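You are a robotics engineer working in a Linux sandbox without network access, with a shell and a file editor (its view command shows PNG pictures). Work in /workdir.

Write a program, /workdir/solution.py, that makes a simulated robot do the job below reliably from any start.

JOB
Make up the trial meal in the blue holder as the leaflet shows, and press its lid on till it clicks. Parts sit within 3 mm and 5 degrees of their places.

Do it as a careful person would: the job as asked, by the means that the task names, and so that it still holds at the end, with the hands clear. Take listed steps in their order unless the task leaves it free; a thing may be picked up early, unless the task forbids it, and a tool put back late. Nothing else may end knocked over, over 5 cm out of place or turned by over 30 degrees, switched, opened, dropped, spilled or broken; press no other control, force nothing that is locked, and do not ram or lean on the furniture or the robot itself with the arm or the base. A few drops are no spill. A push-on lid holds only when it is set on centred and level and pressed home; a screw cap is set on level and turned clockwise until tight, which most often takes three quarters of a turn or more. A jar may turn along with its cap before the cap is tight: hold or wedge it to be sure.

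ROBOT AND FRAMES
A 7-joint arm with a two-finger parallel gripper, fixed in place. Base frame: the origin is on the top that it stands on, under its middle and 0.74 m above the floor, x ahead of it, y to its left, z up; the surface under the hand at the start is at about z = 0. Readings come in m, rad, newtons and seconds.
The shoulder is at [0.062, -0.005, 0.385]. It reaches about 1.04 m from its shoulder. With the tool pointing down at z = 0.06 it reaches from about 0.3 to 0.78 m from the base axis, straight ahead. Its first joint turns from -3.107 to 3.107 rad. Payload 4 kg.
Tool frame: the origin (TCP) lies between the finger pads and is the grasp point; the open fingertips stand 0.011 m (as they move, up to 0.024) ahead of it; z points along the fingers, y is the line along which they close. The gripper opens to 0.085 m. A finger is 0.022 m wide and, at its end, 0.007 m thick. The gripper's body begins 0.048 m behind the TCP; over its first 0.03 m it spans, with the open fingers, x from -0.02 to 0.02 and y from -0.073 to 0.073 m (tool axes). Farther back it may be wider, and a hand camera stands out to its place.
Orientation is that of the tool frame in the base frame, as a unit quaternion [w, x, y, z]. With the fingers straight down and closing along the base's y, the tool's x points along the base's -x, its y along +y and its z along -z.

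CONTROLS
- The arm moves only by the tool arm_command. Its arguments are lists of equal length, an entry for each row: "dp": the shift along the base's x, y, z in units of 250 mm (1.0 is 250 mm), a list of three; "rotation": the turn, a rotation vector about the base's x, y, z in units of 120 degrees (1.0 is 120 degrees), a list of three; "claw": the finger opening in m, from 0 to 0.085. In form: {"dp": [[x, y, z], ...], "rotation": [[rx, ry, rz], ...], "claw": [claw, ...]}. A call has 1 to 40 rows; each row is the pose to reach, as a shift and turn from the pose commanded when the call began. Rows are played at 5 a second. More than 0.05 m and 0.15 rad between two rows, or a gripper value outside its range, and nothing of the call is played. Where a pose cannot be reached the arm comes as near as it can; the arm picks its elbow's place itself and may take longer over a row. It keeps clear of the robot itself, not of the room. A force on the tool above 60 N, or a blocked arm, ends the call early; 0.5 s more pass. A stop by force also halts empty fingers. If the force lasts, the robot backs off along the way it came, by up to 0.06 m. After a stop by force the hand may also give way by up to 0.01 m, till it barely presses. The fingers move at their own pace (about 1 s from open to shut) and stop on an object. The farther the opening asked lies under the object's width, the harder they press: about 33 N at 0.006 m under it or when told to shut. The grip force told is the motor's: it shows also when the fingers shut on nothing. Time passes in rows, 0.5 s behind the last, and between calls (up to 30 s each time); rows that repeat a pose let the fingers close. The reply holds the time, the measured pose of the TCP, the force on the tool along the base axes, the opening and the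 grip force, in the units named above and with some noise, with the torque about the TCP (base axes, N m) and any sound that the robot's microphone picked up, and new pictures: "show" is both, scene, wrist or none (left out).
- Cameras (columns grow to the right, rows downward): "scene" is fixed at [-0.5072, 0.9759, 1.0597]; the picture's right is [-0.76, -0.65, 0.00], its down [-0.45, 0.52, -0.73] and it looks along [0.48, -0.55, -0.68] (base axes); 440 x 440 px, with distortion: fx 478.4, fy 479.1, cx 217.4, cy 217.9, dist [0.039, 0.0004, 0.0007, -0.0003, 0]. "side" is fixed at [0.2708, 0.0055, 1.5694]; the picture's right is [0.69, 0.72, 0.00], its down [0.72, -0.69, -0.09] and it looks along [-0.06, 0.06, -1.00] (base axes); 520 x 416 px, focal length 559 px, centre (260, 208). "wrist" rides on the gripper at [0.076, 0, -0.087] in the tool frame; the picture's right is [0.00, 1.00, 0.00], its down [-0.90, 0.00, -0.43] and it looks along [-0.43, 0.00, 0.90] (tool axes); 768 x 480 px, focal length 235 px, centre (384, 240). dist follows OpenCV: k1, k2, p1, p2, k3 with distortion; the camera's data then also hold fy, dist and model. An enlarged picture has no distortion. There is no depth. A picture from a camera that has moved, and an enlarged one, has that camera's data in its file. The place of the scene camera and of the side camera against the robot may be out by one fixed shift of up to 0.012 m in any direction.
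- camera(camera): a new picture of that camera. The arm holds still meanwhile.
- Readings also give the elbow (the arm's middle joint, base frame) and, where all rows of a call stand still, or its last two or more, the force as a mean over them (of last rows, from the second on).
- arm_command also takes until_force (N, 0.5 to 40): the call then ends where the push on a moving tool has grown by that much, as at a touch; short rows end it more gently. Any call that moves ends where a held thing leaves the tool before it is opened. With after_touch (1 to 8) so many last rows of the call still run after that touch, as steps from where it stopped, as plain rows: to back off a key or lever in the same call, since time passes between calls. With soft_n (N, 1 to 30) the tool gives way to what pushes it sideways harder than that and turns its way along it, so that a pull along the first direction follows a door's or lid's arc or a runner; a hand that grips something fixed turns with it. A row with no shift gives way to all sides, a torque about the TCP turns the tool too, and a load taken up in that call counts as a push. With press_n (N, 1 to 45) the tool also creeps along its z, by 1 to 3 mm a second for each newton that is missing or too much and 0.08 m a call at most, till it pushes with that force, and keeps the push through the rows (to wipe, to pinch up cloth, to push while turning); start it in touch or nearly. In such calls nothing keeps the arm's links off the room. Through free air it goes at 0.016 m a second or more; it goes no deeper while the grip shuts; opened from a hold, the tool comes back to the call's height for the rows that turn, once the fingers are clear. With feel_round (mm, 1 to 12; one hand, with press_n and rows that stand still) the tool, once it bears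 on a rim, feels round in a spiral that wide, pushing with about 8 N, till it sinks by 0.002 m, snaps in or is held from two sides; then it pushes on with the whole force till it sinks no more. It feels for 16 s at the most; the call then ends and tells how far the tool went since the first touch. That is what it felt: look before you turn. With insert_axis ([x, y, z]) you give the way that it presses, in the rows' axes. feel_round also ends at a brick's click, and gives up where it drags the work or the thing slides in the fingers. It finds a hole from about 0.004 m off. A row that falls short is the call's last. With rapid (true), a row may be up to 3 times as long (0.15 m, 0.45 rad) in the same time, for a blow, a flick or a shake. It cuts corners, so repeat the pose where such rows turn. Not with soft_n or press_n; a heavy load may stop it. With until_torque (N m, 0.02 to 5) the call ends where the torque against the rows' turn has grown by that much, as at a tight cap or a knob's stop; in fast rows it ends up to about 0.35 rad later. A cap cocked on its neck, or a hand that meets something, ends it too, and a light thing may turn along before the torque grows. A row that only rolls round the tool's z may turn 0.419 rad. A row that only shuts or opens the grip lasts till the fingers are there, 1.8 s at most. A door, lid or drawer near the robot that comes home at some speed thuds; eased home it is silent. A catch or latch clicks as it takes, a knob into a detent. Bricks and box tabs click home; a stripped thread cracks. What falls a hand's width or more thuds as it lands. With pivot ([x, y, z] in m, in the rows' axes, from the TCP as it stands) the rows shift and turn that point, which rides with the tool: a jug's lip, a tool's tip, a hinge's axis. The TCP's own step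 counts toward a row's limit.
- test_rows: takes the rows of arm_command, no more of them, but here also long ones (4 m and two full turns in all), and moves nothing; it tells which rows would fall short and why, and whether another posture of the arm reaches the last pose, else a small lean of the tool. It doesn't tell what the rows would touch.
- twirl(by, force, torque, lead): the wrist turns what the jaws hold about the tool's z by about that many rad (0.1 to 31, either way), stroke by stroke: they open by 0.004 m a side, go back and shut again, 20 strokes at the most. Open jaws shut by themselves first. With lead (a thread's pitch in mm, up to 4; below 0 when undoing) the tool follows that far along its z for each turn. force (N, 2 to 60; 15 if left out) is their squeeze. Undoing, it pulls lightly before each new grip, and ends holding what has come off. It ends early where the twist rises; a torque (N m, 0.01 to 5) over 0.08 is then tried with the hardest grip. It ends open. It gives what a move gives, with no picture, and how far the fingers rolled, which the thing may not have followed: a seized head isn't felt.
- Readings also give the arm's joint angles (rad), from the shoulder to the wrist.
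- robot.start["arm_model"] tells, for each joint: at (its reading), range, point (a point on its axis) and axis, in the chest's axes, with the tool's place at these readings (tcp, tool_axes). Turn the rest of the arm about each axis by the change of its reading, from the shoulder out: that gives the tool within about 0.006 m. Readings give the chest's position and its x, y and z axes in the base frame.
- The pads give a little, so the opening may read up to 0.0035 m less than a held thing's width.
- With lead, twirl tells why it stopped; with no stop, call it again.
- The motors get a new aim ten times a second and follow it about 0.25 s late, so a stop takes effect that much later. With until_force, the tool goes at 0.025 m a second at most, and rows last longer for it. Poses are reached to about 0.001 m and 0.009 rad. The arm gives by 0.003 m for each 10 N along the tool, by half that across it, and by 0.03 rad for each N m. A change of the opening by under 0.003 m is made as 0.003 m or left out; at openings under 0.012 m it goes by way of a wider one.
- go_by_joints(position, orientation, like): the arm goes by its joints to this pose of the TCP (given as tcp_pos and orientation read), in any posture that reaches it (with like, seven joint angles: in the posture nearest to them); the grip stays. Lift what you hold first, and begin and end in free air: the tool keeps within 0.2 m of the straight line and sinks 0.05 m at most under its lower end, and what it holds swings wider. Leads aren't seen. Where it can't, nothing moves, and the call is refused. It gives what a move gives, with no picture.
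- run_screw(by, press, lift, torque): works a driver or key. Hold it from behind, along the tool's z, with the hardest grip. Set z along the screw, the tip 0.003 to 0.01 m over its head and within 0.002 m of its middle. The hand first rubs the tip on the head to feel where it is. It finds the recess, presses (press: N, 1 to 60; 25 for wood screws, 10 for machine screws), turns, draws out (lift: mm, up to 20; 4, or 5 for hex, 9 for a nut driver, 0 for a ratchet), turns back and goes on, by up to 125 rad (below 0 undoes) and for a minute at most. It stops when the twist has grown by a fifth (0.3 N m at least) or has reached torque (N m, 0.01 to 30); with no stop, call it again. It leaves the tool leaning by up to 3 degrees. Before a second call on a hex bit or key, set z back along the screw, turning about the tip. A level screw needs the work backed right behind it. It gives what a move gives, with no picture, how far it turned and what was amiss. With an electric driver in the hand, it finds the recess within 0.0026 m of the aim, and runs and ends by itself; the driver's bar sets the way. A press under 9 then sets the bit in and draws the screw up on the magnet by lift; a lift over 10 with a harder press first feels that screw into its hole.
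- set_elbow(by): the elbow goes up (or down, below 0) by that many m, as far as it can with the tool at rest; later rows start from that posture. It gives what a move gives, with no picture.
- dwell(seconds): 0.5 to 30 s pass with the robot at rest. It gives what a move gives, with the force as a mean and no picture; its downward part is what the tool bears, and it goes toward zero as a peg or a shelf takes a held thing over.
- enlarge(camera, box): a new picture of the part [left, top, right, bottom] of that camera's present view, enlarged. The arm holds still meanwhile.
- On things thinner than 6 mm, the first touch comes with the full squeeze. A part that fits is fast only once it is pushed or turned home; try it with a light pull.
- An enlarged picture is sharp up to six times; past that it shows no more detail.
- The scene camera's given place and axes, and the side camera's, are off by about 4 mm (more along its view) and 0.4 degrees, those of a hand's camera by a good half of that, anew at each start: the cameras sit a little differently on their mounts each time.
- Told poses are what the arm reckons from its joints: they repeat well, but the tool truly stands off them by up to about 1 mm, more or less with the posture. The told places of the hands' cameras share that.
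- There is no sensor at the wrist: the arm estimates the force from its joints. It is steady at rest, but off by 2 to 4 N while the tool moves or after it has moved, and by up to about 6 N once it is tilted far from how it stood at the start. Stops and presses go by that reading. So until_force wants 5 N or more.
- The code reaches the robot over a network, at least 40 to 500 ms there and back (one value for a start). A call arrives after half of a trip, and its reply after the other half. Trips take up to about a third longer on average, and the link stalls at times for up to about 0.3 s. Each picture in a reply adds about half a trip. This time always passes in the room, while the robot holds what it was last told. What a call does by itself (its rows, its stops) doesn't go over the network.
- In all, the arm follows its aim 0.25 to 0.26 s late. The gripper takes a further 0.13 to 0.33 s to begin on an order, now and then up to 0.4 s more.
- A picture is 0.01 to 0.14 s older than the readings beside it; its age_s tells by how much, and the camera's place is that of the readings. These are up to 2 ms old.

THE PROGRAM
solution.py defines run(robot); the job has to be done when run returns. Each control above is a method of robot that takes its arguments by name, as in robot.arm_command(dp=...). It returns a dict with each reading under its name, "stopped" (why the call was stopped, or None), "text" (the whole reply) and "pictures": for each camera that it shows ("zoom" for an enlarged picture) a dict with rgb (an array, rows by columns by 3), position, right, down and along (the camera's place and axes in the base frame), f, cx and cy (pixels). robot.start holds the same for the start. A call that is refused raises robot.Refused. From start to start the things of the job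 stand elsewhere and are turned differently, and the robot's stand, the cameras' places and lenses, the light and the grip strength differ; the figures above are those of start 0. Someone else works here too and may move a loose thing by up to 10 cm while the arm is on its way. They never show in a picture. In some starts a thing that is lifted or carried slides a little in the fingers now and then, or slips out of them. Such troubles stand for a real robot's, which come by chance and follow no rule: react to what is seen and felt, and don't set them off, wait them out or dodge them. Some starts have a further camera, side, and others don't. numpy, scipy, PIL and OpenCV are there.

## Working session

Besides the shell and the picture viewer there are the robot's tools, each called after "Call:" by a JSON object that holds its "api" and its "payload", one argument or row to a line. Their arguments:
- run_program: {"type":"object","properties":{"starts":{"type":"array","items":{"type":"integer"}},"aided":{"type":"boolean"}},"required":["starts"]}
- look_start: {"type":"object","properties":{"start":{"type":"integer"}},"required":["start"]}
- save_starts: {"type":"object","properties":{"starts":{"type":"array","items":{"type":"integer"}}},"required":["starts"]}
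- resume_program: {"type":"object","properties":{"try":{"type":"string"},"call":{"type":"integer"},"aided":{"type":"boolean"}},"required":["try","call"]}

Start 0 reads:
time_s: 0.0
tcp_pos: [0.5323, -0.11, 0.3097]
orientation: [0.0, 0.0, 1.0, 0.001]
wrist_force: [0.0, 0.0, 0.0]
wrist_torque: [0.0, 0.0, 0.0]
gripper_width: 0.0851
grip_force: 0.1
joint angles: [0.307, 0.609, 0.89, 1.539, -0.492, 1.23, -2.48]
elbow: [0.2961, 0.0672, 0.7269]
chest position: [0.0001, -0.0, 0.3848]
chest axes: [[1.0, 0.0, 0.0], [0.0, 1.0, 0.0], [0.0, 0.0, 1.0]]
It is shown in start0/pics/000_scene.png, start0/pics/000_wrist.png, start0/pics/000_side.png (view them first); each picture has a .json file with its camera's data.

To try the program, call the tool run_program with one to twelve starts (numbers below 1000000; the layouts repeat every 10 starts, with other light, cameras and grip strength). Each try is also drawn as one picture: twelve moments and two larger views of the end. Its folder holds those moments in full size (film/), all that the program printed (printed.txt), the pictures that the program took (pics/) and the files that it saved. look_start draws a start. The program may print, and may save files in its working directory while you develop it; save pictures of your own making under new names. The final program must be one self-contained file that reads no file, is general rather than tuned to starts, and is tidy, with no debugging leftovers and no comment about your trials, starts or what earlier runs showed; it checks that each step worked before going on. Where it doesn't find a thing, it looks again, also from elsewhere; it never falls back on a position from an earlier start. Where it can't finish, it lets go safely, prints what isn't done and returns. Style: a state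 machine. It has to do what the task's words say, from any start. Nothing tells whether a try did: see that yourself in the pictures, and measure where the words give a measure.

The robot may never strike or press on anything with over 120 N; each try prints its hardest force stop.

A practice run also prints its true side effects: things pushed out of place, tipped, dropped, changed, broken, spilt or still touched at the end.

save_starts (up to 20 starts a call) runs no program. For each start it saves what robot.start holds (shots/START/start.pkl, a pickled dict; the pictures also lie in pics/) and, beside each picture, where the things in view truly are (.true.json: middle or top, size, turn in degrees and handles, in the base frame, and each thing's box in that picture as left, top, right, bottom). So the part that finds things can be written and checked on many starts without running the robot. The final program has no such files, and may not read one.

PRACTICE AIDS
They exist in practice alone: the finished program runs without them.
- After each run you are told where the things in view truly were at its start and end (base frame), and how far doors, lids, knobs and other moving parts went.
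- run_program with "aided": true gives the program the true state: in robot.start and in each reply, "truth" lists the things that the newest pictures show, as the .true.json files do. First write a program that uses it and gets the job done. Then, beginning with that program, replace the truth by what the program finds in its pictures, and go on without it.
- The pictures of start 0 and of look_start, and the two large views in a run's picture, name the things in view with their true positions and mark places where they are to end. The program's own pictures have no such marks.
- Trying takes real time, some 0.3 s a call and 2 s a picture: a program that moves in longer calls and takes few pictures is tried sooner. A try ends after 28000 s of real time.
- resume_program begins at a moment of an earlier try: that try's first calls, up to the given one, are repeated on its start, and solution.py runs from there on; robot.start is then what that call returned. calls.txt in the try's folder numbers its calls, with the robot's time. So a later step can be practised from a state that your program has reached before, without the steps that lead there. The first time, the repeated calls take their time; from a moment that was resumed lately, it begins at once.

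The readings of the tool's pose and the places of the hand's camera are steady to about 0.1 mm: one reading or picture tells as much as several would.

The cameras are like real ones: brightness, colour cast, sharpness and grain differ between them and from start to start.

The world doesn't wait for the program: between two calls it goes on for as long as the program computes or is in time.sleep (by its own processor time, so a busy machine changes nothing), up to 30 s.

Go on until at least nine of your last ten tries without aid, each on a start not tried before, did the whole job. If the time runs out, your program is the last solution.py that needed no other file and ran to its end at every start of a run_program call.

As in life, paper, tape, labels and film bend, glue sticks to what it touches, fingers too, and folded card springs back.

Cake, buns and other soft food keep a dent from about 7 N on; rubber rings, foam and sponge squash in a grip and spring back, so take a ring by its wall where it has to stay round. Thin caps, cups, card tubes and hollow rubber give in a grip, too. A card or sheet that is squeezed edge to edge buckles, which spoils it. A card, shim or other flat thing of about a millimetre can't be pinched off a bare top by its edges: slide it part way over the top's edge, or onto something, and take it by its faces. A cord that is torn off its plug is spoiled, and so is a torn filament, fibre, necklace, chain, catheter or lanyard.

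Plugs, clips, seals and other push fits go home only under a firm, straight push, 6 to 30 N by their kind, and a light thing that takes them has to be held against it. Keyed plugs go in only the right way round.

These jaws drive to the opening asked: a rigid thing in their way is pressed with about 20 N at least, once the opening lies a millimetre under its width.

```bash
cd /workdir; ls -laR . | head -50; cat start0/pics/*.json; nproc; free -g; python3 -V
```

```text
.:
total 16
drwxr-xr-x  4 agent agent 4096 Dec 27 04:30 .
drwxr-xr-x 22 root  root  4096 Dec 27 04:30 ..
drwxr-xr-x  2 agent agent 4096 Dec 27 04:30 pics
drwxr-xr-x  3 agent agent 4096 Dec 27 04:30 start0

./pics:
total 8
drwxr-xr-x 2 agent agent 4096 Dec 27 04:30 .
drwxr-xr-x 4 agent agent 4096 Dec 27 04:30 ..

./start0:
total 12
drwxr-xr-x 3 agent agent 4096 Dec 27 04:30 .
drwxr-xr-x 4 agent agent 4096 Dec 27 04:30 ..
drwxr-xr-x 2 agent agent 4096 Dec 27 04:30 pics

./start0/pics:
total 1180
drwxr-xr-x 2 agent agent   4096 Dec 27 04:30 .
drwxr-xr-x 3 agent agent   4096 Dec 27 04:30 ..
-rw-r--r-- 1 agent agent    277 Jan  1  1970 000_scene.json
-rw-r--r-- 1 agent agent 324712 Jan  1  1970 000_scene.png
-rw-r--r-- 1 agent agent    195 Jan  1  1970 000_side.json
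-rw-r--r-- 1 agent agent 372148 Jan  1  1970 000_side.png
-rw-r--r-- 1 agent agent    194 Jan  1  1970 000_wrist.json
-rw-r--r-- 1 agent agent 483581 Jan  1  1970 000_wrist.png
{"position": [-0.5072, 0.9759, 1.0597], "right": [-0.7564, -0.6542, 0.0], "down": [-0.4459, 0.5156, -0.7317], "along": [0.4786, -0.5534, -0.6816], "f": 478.4, "cx": 217.4, "cy": 217.9, "fy": 479.1, "dist": [0.039, 0.0004, 0.0007, -0.0003, 0], "model": "radial", "age_s": 0.034}{"position": [0.2708, 0.0055, 1.5694], "right": [0.6936, 0.7203, 0.0], "down": [0.7174, -0.6908, -0.09], "along": [-0.0648, 0.0624, -0.9959], "f": 558.9, "cx": 260.0, "cy": 208.0, "age_s": 0.049}{"position": [0.456, -0.111, 0.3966], "right": [-0.0003, 1.0, 0.0028], "down": [0.9027, -0.001, 0.4302], "along": [0.4302, 0.0027, -0.9027], "f": 235.2, "cx": 384.0, "cy": 240.0, "age_s": 0.042}2
               total        used        free      shared  buff/cache   available
Mem:               3           0           3           0           0           3
Swap:              0           0           0
Python 3.13.15
```

View /workdir/start0/pics/000_scene.png

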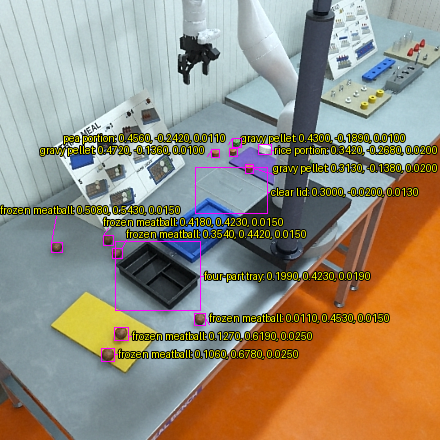

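View /workdir/start0/pics/000_wrist.png

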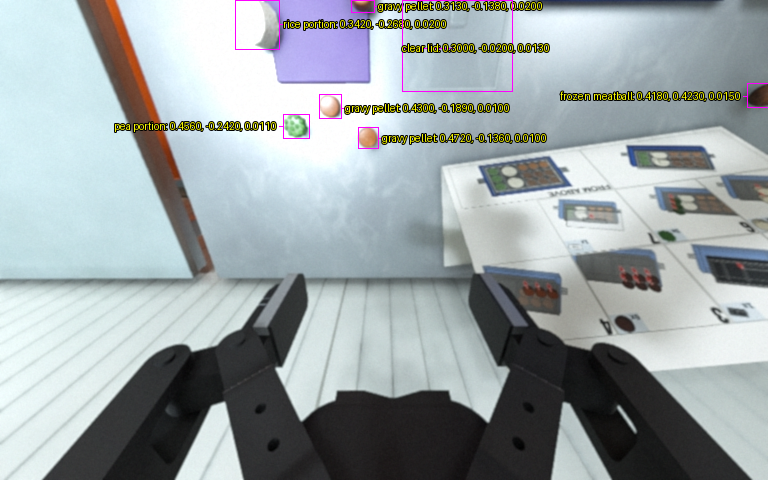

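View /workdir/start0/pics/000_side.png

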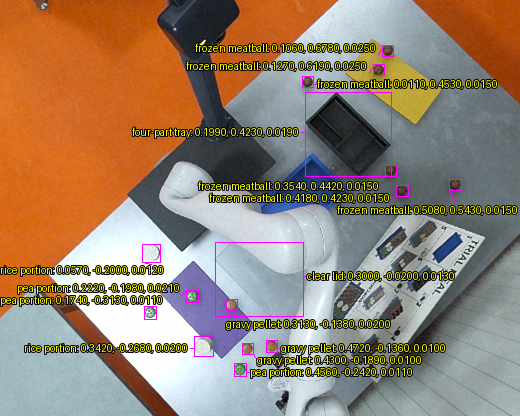

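Call:
{"api": "save_starts", "payload": {
  "starts": [0,1,2,3,4,5,6,7,8,9,10,11,12,13,14,15,16,17,18,19]
}}

```text
shots/0: start.pkl, pics/000_scene.true.json, pics/000_wrist.true.json, pics/000_side.true.json
shots/1: start.pkl, pics/000_scene.true.json, pics/000_wrist.true.json, pics/000_side.true.json
shots/2: start.pkl, pics/000_scene.true.json, pics/000_wrist.true.json, pics/000_side.true.json
shots/3: start.pkl, pics/000_scene.true.json, pics/000_wrist.true.json, pics/000_side.true.json
shots/4: start.pkl, pics/000_scene.true.json, pics/000_wrist.true.json, pics/000_side.true.json
shots/5: start.pkl, pics/000_scene.true.json, pics/000_wrist.true.json, pics/000_side.true.json
shots/6: start.pkl, pics/000_scene.true.json, pics/000_wrist.true.json, pics/000_side.true.json
shots/7: start.pkl, pics/000_scene.true.json, pics/000_wrist.true.json, pics/000_side.true.json
shots/8: start.pkl, pics/000_scene.true.json, pics/000_wrist.true.json, pics/000_side.true.json
shots/9: start.pkl, pics/000_scene.true.json, pics/000_wrist.true.json, pics/000_side.true.json
shots/10: start.pkl, pics/000_scene.true.json, pics/000_wrist.true.json, pics/000_side.true.json
shots/11: start.pkl, pics/000_scene.true.json, pics/000_wrist.true.json, pics/000_side.true.json
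shots/12: start.pkl, pics/000_scene.true.json, pics/000_wrist.true.json, pics/000_side.true.json
shots/13: start.pkl, pics/000_scene.true.json, pics/000_wrist.true.json, pics/000_side.true.json
shots/14: start.pkl, pics/000_scene.true.json, pics/000_wrist.true.json, pics/000_side.true.json
shots/15: start.pkl, pics/000_scene.true.json, pics/000_wrist.true.json, pics/000_side.true.json
shots/16: start.pkl, pics/000_scene.true.json, pics/000_wrist.true.json, pics/000_side.true.json
shots/17: start.pkl, pics/000_scene.true.json, pics/000_wrist.true.json, pics/000_side.true.json
shots/18: start.pkl, pics/000_scene.true.json, pics/000_wrist.true.json, pics/000_side.true.json
shots/19: start.pkl, pics/000_scene.true.json, pics/000_wrist.true.json, pics/000_side.true.json
```

```bash
cd /workdir; ls -R shots/0; cat shots/0/pics/*.true.json; python3 -c "
import pickle
s=pickle.load(open('shots/0/start.pkl','rb'))
for k,v in s.items():
    if k=='pictures':
        for c,p in v.items(): print(c,{a:(b if a!='rgb' else b.shape) for a,b in p.items()})
    else: print(k,v)
"; pip list 2>/dev/null
```

```text
shots/0:
pics
start.pkl

shots/0/pics:
000_scene.json
000_scene.png
000_scene.true.json
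000_side.json
000_side.png
000_side.true.json
000_wrist.json
000_wrist.png
000_wrist.true.json
{"time_s": 0.0, "things": [{"name": "four-part tray", "centre": [0.199, 0.423, 0.019], "size": [0.214, 0.126, 0.038], "yaw": 1.0, "tilt": 0, "foot_top_z": [0.0, 0.038], "box": [115, 241, 200, 310]}, {"name": "frozen meatball", "centre": [0.106, 0.678, 0.025], "size": [0.031, 0.029, 0.03], "yaw": 57.0, "tilt": 0, "foot_top_z": [0.01, 0.04], "box": [101, 348, 114, 361]}, {"name": "frozen meatball", "centre": [0.127, 0.619, 0.025], "size": [0.031, 0.029, 0.03], "yaw": 115.0, "tilt": 0, "foot_top_z": [0.01, 0.04], "box": [114, 327, 128, 340]}, {"name": "frozen meatball", "centre": [0.354, 0.442, 0.015], "size": [0.031, 0.029, 0.03], "yaw": -57.0, "tilt": 0, "foot_top_z": [0.0, 0.03], "box": [112, 248, 122, 258]}, {"name": "frozen meatball", "centre": [0.418, 0.423, 0.015], "size": [0.031, 0.029, 0.03], "yaw": 11.0, "tilt": 0, "foot_top_z": [0.0, 0.03], "box": [103, 235, 113, 245]}, {"name": "frozen meatball", "centre": [0.011, 0.453, 0.015], "size": [0.031, 0.029, 0.03], "yaw": 4.0, "tilt": 0, "foot_top_z": [0.0, 0.03], "box": [194, 313, 205, 325]}, {"name": "frozen meatball", "centre": [0.508, 0.543, 0.015], "size": [0.031, 0.029, 0.03], "yaw": -48.0, "tilt": 0, "foot_top_z": [0.0, 0.03], "box": [51, 242, 62, 252]}, {"name": "gravy pellet", "centre": [0.472, -0.136, 0.01], "size": [0.03, 0.03, 0.019], "yaw": -159.0, "tilt": 0, "foot_top_z": [0.0, 0.019], "box": [211, 149, 219, 157]}, {"name": "gravy pellet", "centre": [0.43, -0.189, 0.01], "size": [0.03, 0.03, 0.019], "yaw": -180.0, "tilt": 0, "foot_top_z": [0.0, 0.019], "box": [229, 148, 237, 156]}, {"name": "gravy pellet", "centre": [0.313, -0.138, 0.02], "size": [0.03, 0.03, 0.019], "yaw": 14.0, "tilt": 0, "foot_top_z": [0.01,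 0.029], "box": [245, 164, 253, 173]}, {"name": "rice portion", "centre": [0.342, -0.268, 0.02], "size": [0.047, 0.047, 0.024], "yaw": -29.0, "tilt": 23, "foot_top_z": [-0.004, 0.043], "box": [258, 144, 271, 154]}, {"name": "rice portion", "centre": [0.057, -0.2, 0.012], "size": [0.047, 0.047, 0.024], "yaw": -4.0, "tilt": 0, "foot_top_z": [0.0, 0.024]}, {"name": "pea portion", "centre": [0.174, -0.313, 0.011], "size": [0.033, 0.032, 0.022], "yaw": 148.0, "tilt": 0, "foot_top_z": [0.0, 0.022]}, {"name": "pea portion", "centre": [0.456, -0.242, 0.011], "size": [0.033, 0.032, 0.022], "yaw": -39.0, "tilt": 0, "foot_top_z": [0.0, 0.022], "box": [232, 138, 241, 147]}, {"name": "pea portion", "centre": [0.222, -0.198, 0.021], "size": [0.033, 0.032, 0.022], "yaw": 122.0, "tilt": 0, "foot_top_z": [0.01, 0.032]}, {"name": "clear lid", "centre": [0.3, -0.02, 0.013], "size": [0.221, 0.133, 0.025], "yaw": 0.0, "tilt": 0, "foot_top_z": [0.0, 0.025], "box": [195, 167, 267, 213]}]}{"time_s": 0.0, "things": [{"name": "four-part tray", "centre": [0.199, 0.423, 0.019], "size": [0.214, 0.126, 0.038], "yaw": 1.0, "tilt": 0, "foot_top_z": [0.0, 0.038], "box": [305, 92, 391, 176]}, {"name": "frozen meatball", "centre": [0.106, 0.678, 0.025], "size": [0.031, 0.029, 0.03], "yaw": 57.0, "tilt": 0, "foot_top_z": [0.01, 0.04], "box": [382, 45, 393, 56]}, {"name": "frozen meatball", "centre": [0.127, 0.619, 0.025], "size": [0.031, 0.029, 0.03], "yaw": 115.0, "tilt": 0, "foot_top_z": [0.01, 0.04], "box": [373, 64, 384, 75]}, {"name": "frozen meatball", "centre": [0.354, 0.442, 0.015], "size": [0.031, 0.029, 0.03], "yaw": -57.0, "tilt": 0, "foot_top_z": [0.0, 0.03], "box": [385, 165, 396, 176]}, {"name": "frozen meatball", "centre": [0.418, 0.423, 0.015], "size": [0.031, 0.029, 0.03], "yaw": 11.0, "tilt":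 0, "foot_top_z": [0.0, 0.03], "box": [396, 185, 408, 196]}, {"name": "frozen meatball", "centre": [0.011, 0.453, 0.015], "size": [0.031, 0.029, 0.03], "yaw": 4.0, "tilt": 0, "foot_top_z": [0.0, 0.03], "box": [302, 76, 313, 87]}, {"name": "frozen meatball", "centre": [0.508, 0.543, 0.015], "size": [0.031, 0.029, 0.03], "yaw": -48.0, "tilt": 0, "foot_top_z": [0.0, 0.03], "box": [449, 179, 461, 190]}, {"name": "gravy pellet", "centre": [0.472, -0.136, 0.01], "size": [0.03, 0.03, 0.019], "yaw": -159.0, "tilt": 0, "foot_top_z": [0.0, 0.019], "box": [266, 340, 277, 352]}, {"name": "gravy pellet", "centre": [0.43, -0.189, 0.01], "size": [0.03, 0.03, 0.019], "yaw": -180.0, "tilt": 0, "foot_top_z": [0.0, 0.019], "box": [242, 343, 253, 354]}, {"name": "gravy pellet", "centre": [0.313, -0.138, 0.02], "size": [0.03, 0.03, 0.019], "yaw": 14.0, "tilt": 0, "foot_top_z": [0.01, 0.029], "box": [226, 299, 237, 310]}, {"name": "rice portion", "centre": [0.342, -0.268, 0.02], "size": [0.047, 0.047, 0.024], "yaw": -29.0, "tilt": 23, "foot_top_z": [-0.004, 0.043], "box": [194, 336, 213, 356]}, {"name": "rice portion", "centre": [0.057, -0.2, 0.012], "size": [0.047, 0.047, 0.024], "yaw": -4.0, "tilt": 0, "foot_top_z": [0.0, 0.024], "box": [142, 244, 160, 262]}, {"name": "pea portion", "centre": [0.174, -0.313, 0.011], "size": [0.033, 0.032, 0.022], "yaw": 148.0, "tilt": 0, "foot_top_z": [0.0, 0.022], "box": [144, 306, 156, 319]}, {"name": "pea portion", "centre": [0.456, -0.242, 0.011], "size": [0.033, 0.032, 0.022], "yaw": -39.0, "tilt": 0, "foot_top_z": [0.0, 0.022], "box": [234, 363, 246, 376]}, {"name": "pea portion", "centre": [0.222, -0.198, 0.021], "size": [0.033, 0.032, 0.022], "yaw": 122.0, "tilt": 0, "foot_top_z": [0.01, 0.032], "box": [186, 290, 198, 302]}, {"name": "clear lid", "centre":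 [0.3, -0.02, 0.013], "size": [0.221, 0.133, 0.025], "yaw": 0.0, "tilt": 0, "foot_top_z": [0.0, 0.025], "box": [215, 242, 303, 316]}]}{"time_s": 0.0, "things": [{"name": "four-part tray", "centre": [0.199, 0.423, 0.019], "size": [0.214, 0.126, 0.038], "yaw": 1.0, "tilt": 0, "foot_top_z": [0.0, 0.038]}, {"name": "frozen meatball", "centre": [0.106, 0.678, 0.025], "size": [0.031, 0.029, 0.03], "yaw": 57.0, "tilt": 0, "foot_top_z": [0.01, 0.04]}, {"name": "frozen meatball", "centre": [0.127, 0.619, 0.025], "size": [0.031, 0.029, 0.03], "yaw": 115.0, "tilt": 0, "foot_top_z": [0.01, 0.04]}, {"name": "frozen meatball", "centre": [0.354, 0.442, 0.015], "size": [0.031, 0.029, 0.03], "yaw": -57.0, "tilt": 0, "foot_top_z": [0.0, 0.03]}, {"name": "frozen meatball", "centre": [0.418, 0.423, 0.015], "size": [0.031, 0.029, 0.03], "yaw": 11.0, "tilt": 0, "foot_top_z": [0.0, 0.03], "box": [747, 83, 768, 107]}, {"name": "frozen meatball", "centre": [0.011, 0.453, 0.015], "size": [0.031, 0.029, 0.03], "yaw": 4.0, "tilt": 0, "foot_top_z": [0.0, 0.03]}, {"name": "frozen meatball", "centre": [0.508, 0.543, 0.015], "size": [0.031, 0.029, 0.03], "yaw": -48.0, "tilt": 0, "foot_top_z": [0.0, 0.03]}, {"name": "gravy pellet", "centre": [0.472, -0.136, 0.01], "size": [0.03, 0.03, 0.019], "yaw": -159.0, "tilt": 0, "foot_top_z": [0.0, 0.019], "box": [358, 127, 378, 148]}, {"name": "gravy pellet", "centre": [0.43, -0.189, 0.01], "size": [0.03, 0.03, 0.019], "yaw": -180.0, "tilt": 0, "foot_top_z": [0.0, 0.019], "box": [319, 94, 341, 118]}, {"name": "gravy pellet", "centre": [0.313, -0.138, 0.02], "size": [0.03, 0.03, 0.019], "yaw": 14.0, "tilt": 0, "foot_top_z": [0.01, 0.029], "box": [351, 0, 374, 12]}, {"name": "rice portion", "centre": [0.342, -0.268, 0.02], "size": [0.047, 0.047, 0.024], "yaw": -29.0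, "tilt": 23, "foot_top_z": [-0.004, 0.043], "box": [235, 0, 279, 49]}, {"name": "rice portion", "centre": [0.057, -0.2, 0.012], "size": [0.047, 0.047, 0.024], "yaw": -4.0, "tilt": 0, "foot_top_z": [0.0, 0.024]}, {"name": "pea portion", "centre": [0.174, -0.313, 0.011], "size": [0.033, 0.032, 0.022], "yaw": 148.0, "tilt": 0, "foot_top_z": [0.0, 0.022]}, {"name": "pea portion", "centre": [0.456, -0.242, 0.011], "size": [0.033, 0.032, 0.022], "yaw": -39.0, "tilt": 0, "foot_top_z": [0.0, 0.022], "box": [283, 114, 309, 138]}, {"name": "pea portion", "centre": [0.222, -0.198, 0.021], "size": [0.033, 0.032, 0.022], "yaw": 122.0, "tilt": 0, "foot_top_z": [0.01, 0.032]}, {"name": "clear lid", "centre": [0.3, -0.02, 0.013], "size": [0.221, 0.133, 0.025], "yaw": 0.0, "tilt": 0, "foot_top_z": [0.0, 0.025], "box": [402, 0, 512, 91]}]}stopped None
text time_s: 0.0
tcp_pos: [0.5323, -0.11, 0.3097]
orientation: [0.0, 0.0, 1.0, 0.001]
wrist_force: [0.0, 0.0, 0.0]
wrist_torque: [0.0, 0.0, 0.0]
gripper_width: 0.0851
grip_force: 0.1
joint angles: [0.307, 0.609, 0.89, 1.539, -0.492, 1.23, -2.48]
elbow: [0.2961, 0.0672, 0.7269]
chest position: [0.0001, -0.0, 0.3848]
chest axes: [[1.0, 0.0, 0.0], [0.0, 1.0, 0.0], [0.0, 0.0, 1.0]]
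time_s 0.0
tcp_pos [0.5323, -0.11, 0.3097]
orientation [0.0, 0.0, 1.0, 0.001]
wrist_force [0.0, 0.0, 0.0]
wrist_torque [0.0, 0.0, 0.0]
gripper_width 0.0851
grip_force 0.1
joint angles [0.307, 0.609, 0.89, 1.539, -0.492, 1.23, -2.48]
elbow [0.2961, 0.0672, 0.7269]
chest position [0.0001, -0.0, 0.3848]
chest axes [[1.0, 0.0, 0.0], [0.0, 1.0, 0.0], [0.0, 0.0, 1.0]]
scene {'position': array([-0.5072,  0.9759,  1.0597]), 'right': array([-0.7564, -0.6542,  0.    ]), 'down': array([-0.4459,  0.5156, -0.7317]), 'along': array([ 0.4786, -0.5534, -0.6816]), 'f': 478.4, 'cx': 217.4, 'cy': 217.9, 'fy': 479.1, 'dist': array([ 0.039 ,  0.0004,  0.0007, -0.0003,  0.    ]), 'model': 'radial', 'age_s': 0.034, 'rgb': (440, 440, 3)}
wrist {'position': array([ 0.456 , -0.111 ,  0.3966]), 'right': array([-3.0e-04,  1.0e+00,  2.8e-03]), 'down': array([ 0.9027, -0.001 ,  0.4302]), 'along': array([ 0.4302,  0.0027, -0.9027]), 'f': 235.2, 'cx': 384.0, 'cy': 240.0, 'age_s': 0.042, 'rgb': (480, 768, 3)}
side {'position': array([0.2708, 0.0055, 1.5694]), 'right': array([0.6936, 0.7203, 0.    ]), 'down': array([ 0.7174, -0.6908, -0.09  ]), 'along': array([-0.0648,  0.0624, -0.9959]), 'f': 558.9, 'cx': 260.0, 'cy': 208.0, 'age_s': 0.049, 'rgb': (416, 520, 3)}
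arm_model {'at': [0.307, 0.60912, 0.89064, 1.53973, -0.49218, 1.23063, -2.47959], 'range': [[-3.05433, 3.05433], [-2.19911, 2.19911], [-3.05433, 3.05433], [0.03491, 2.53073], [-3.05433, 3.05433], [-2.04204, 2.04204], [-3.05433, 3.05433]], 'point': [[0.06, 0.0, -0.1283], [0.0616, -0.0051, 0.0], [0.1783, 0.0252, 0.1726], [0.2957, 0.0666, 0.3423], [0.4533, -0.0491, 0.2698], [0.5321, -0.1104, 0.2344], [0.5322, -0.1101, 0.067]], 'axis': [[0.0, 0.0, 1.0], [-0.3022, 0.9532, 0.0], [-0.5454, -0.1729, -0.8202], [0.4178, 0.7922, -0.4448], [-0.7433, 0.5796, 0.3341], [0.6151, 0.7885, 0.0007], [0.0, -0.0009, 1.0]], 'slides': [False, False, False, False, False, False, False], 'tcp': [0.5322, -0.11, -0.0751], 'tool_axes': [[-1.0, 0.0005, 0.0], [0.0005, 1.0, 0.0009], [0.0, 0.0009, -1.0]]}
```

```bash
cd /workdir; mkdir -p v; python3 -c "
import pickle,numpy as np,cv2
for cam in ['scene','side']:
  ims=[]
  for i in range(10):
    s=pickle.load(open(f'shots/{i}/start.pkl','rb'))
    p=s['pictures'].get(cam)
    if p is None: im=np.zeros((440,520,3),np.uint8)
    else:
      print(i,cam,p['rgb'].shape,p['position'],p['f'])
      im=np.zeros((440,520,3),np.uint8); r=p['rgb'][:440,:520]; im[:r.shape[0],:r.shape[1]]=r
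    im=im.copy(); cv2.putText(im,str(i),(5,20),0,0.7,(255,0,0),2)
    ims.append(im)
  ims+= [np.zeros_like(ims[0])]*2
  cv2.imwrite(f'v/{cam}.png',np.vstack([np.hstack(ims[j*4:j*4+4]) for j in range(3)])[:,:,::-1])
"
```

```text
0 scene (440, 440, 3) [-0.5072  0.9759  1.0597] 478.4
1 scene (440, 440, 3) [-0.5194 -0.4586  1.1817] 569.2
2 scene (440, 440, 3) [-0.2508  1.3459  0.8455] 587.9
3 scene (440, 440, 3) [0.1591 1.1559 0.7155] 409.1
4 scene (440, 440, 3) [ 0.5212 -0.6673  0.7304] 409.0
5 scene (440, 440, 3) [0.5468 0.8546 0.8033] 419.3
6 scene (440, 440, 3) [0.7494 0.8388 0.7302] 420.1
7 scene (440, 440, 3) [0.4737 0.6934 0.9397] 373.0
8 scene (440, 440, 3) [-0.1135  1.3248  0.8496] 587.9
9 scene (440, 440, 3) [0.7355 1.0115 1.0968] 587.9
0 side (416, 520, 3) [0.2708 0.0055 1.5694] 558.9
1 side (416, 520, 3) [ 0.6124 -0.1259  1.1606] 435.1
2 side (416, 520, 3) [0.4543 0.345  1.2014] 368.6
3 side (416, 520, 3) [0.6102 0.1532 1.1929] 407.4
4 side (416, 520, 3) [-0.2489  0.7656  0.8393] 392.5
5 side (416, 520, 3) [ 0.4051 -0.0807  1.5579] 571.5
6 side (416, 520, 3) [ 0.4947 -0.2155  1.5244] 553.1
7 side (416, 520, 3) [ 0.5151 -0.1334  1.2204] 406.4
8 side (416, 520, 3) [ 0.5864 -0.0861  1.154 ] 438.6
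9 side (416, 520, 3) [ 0.5381 -0.1229  1.538 ] 571.5
```

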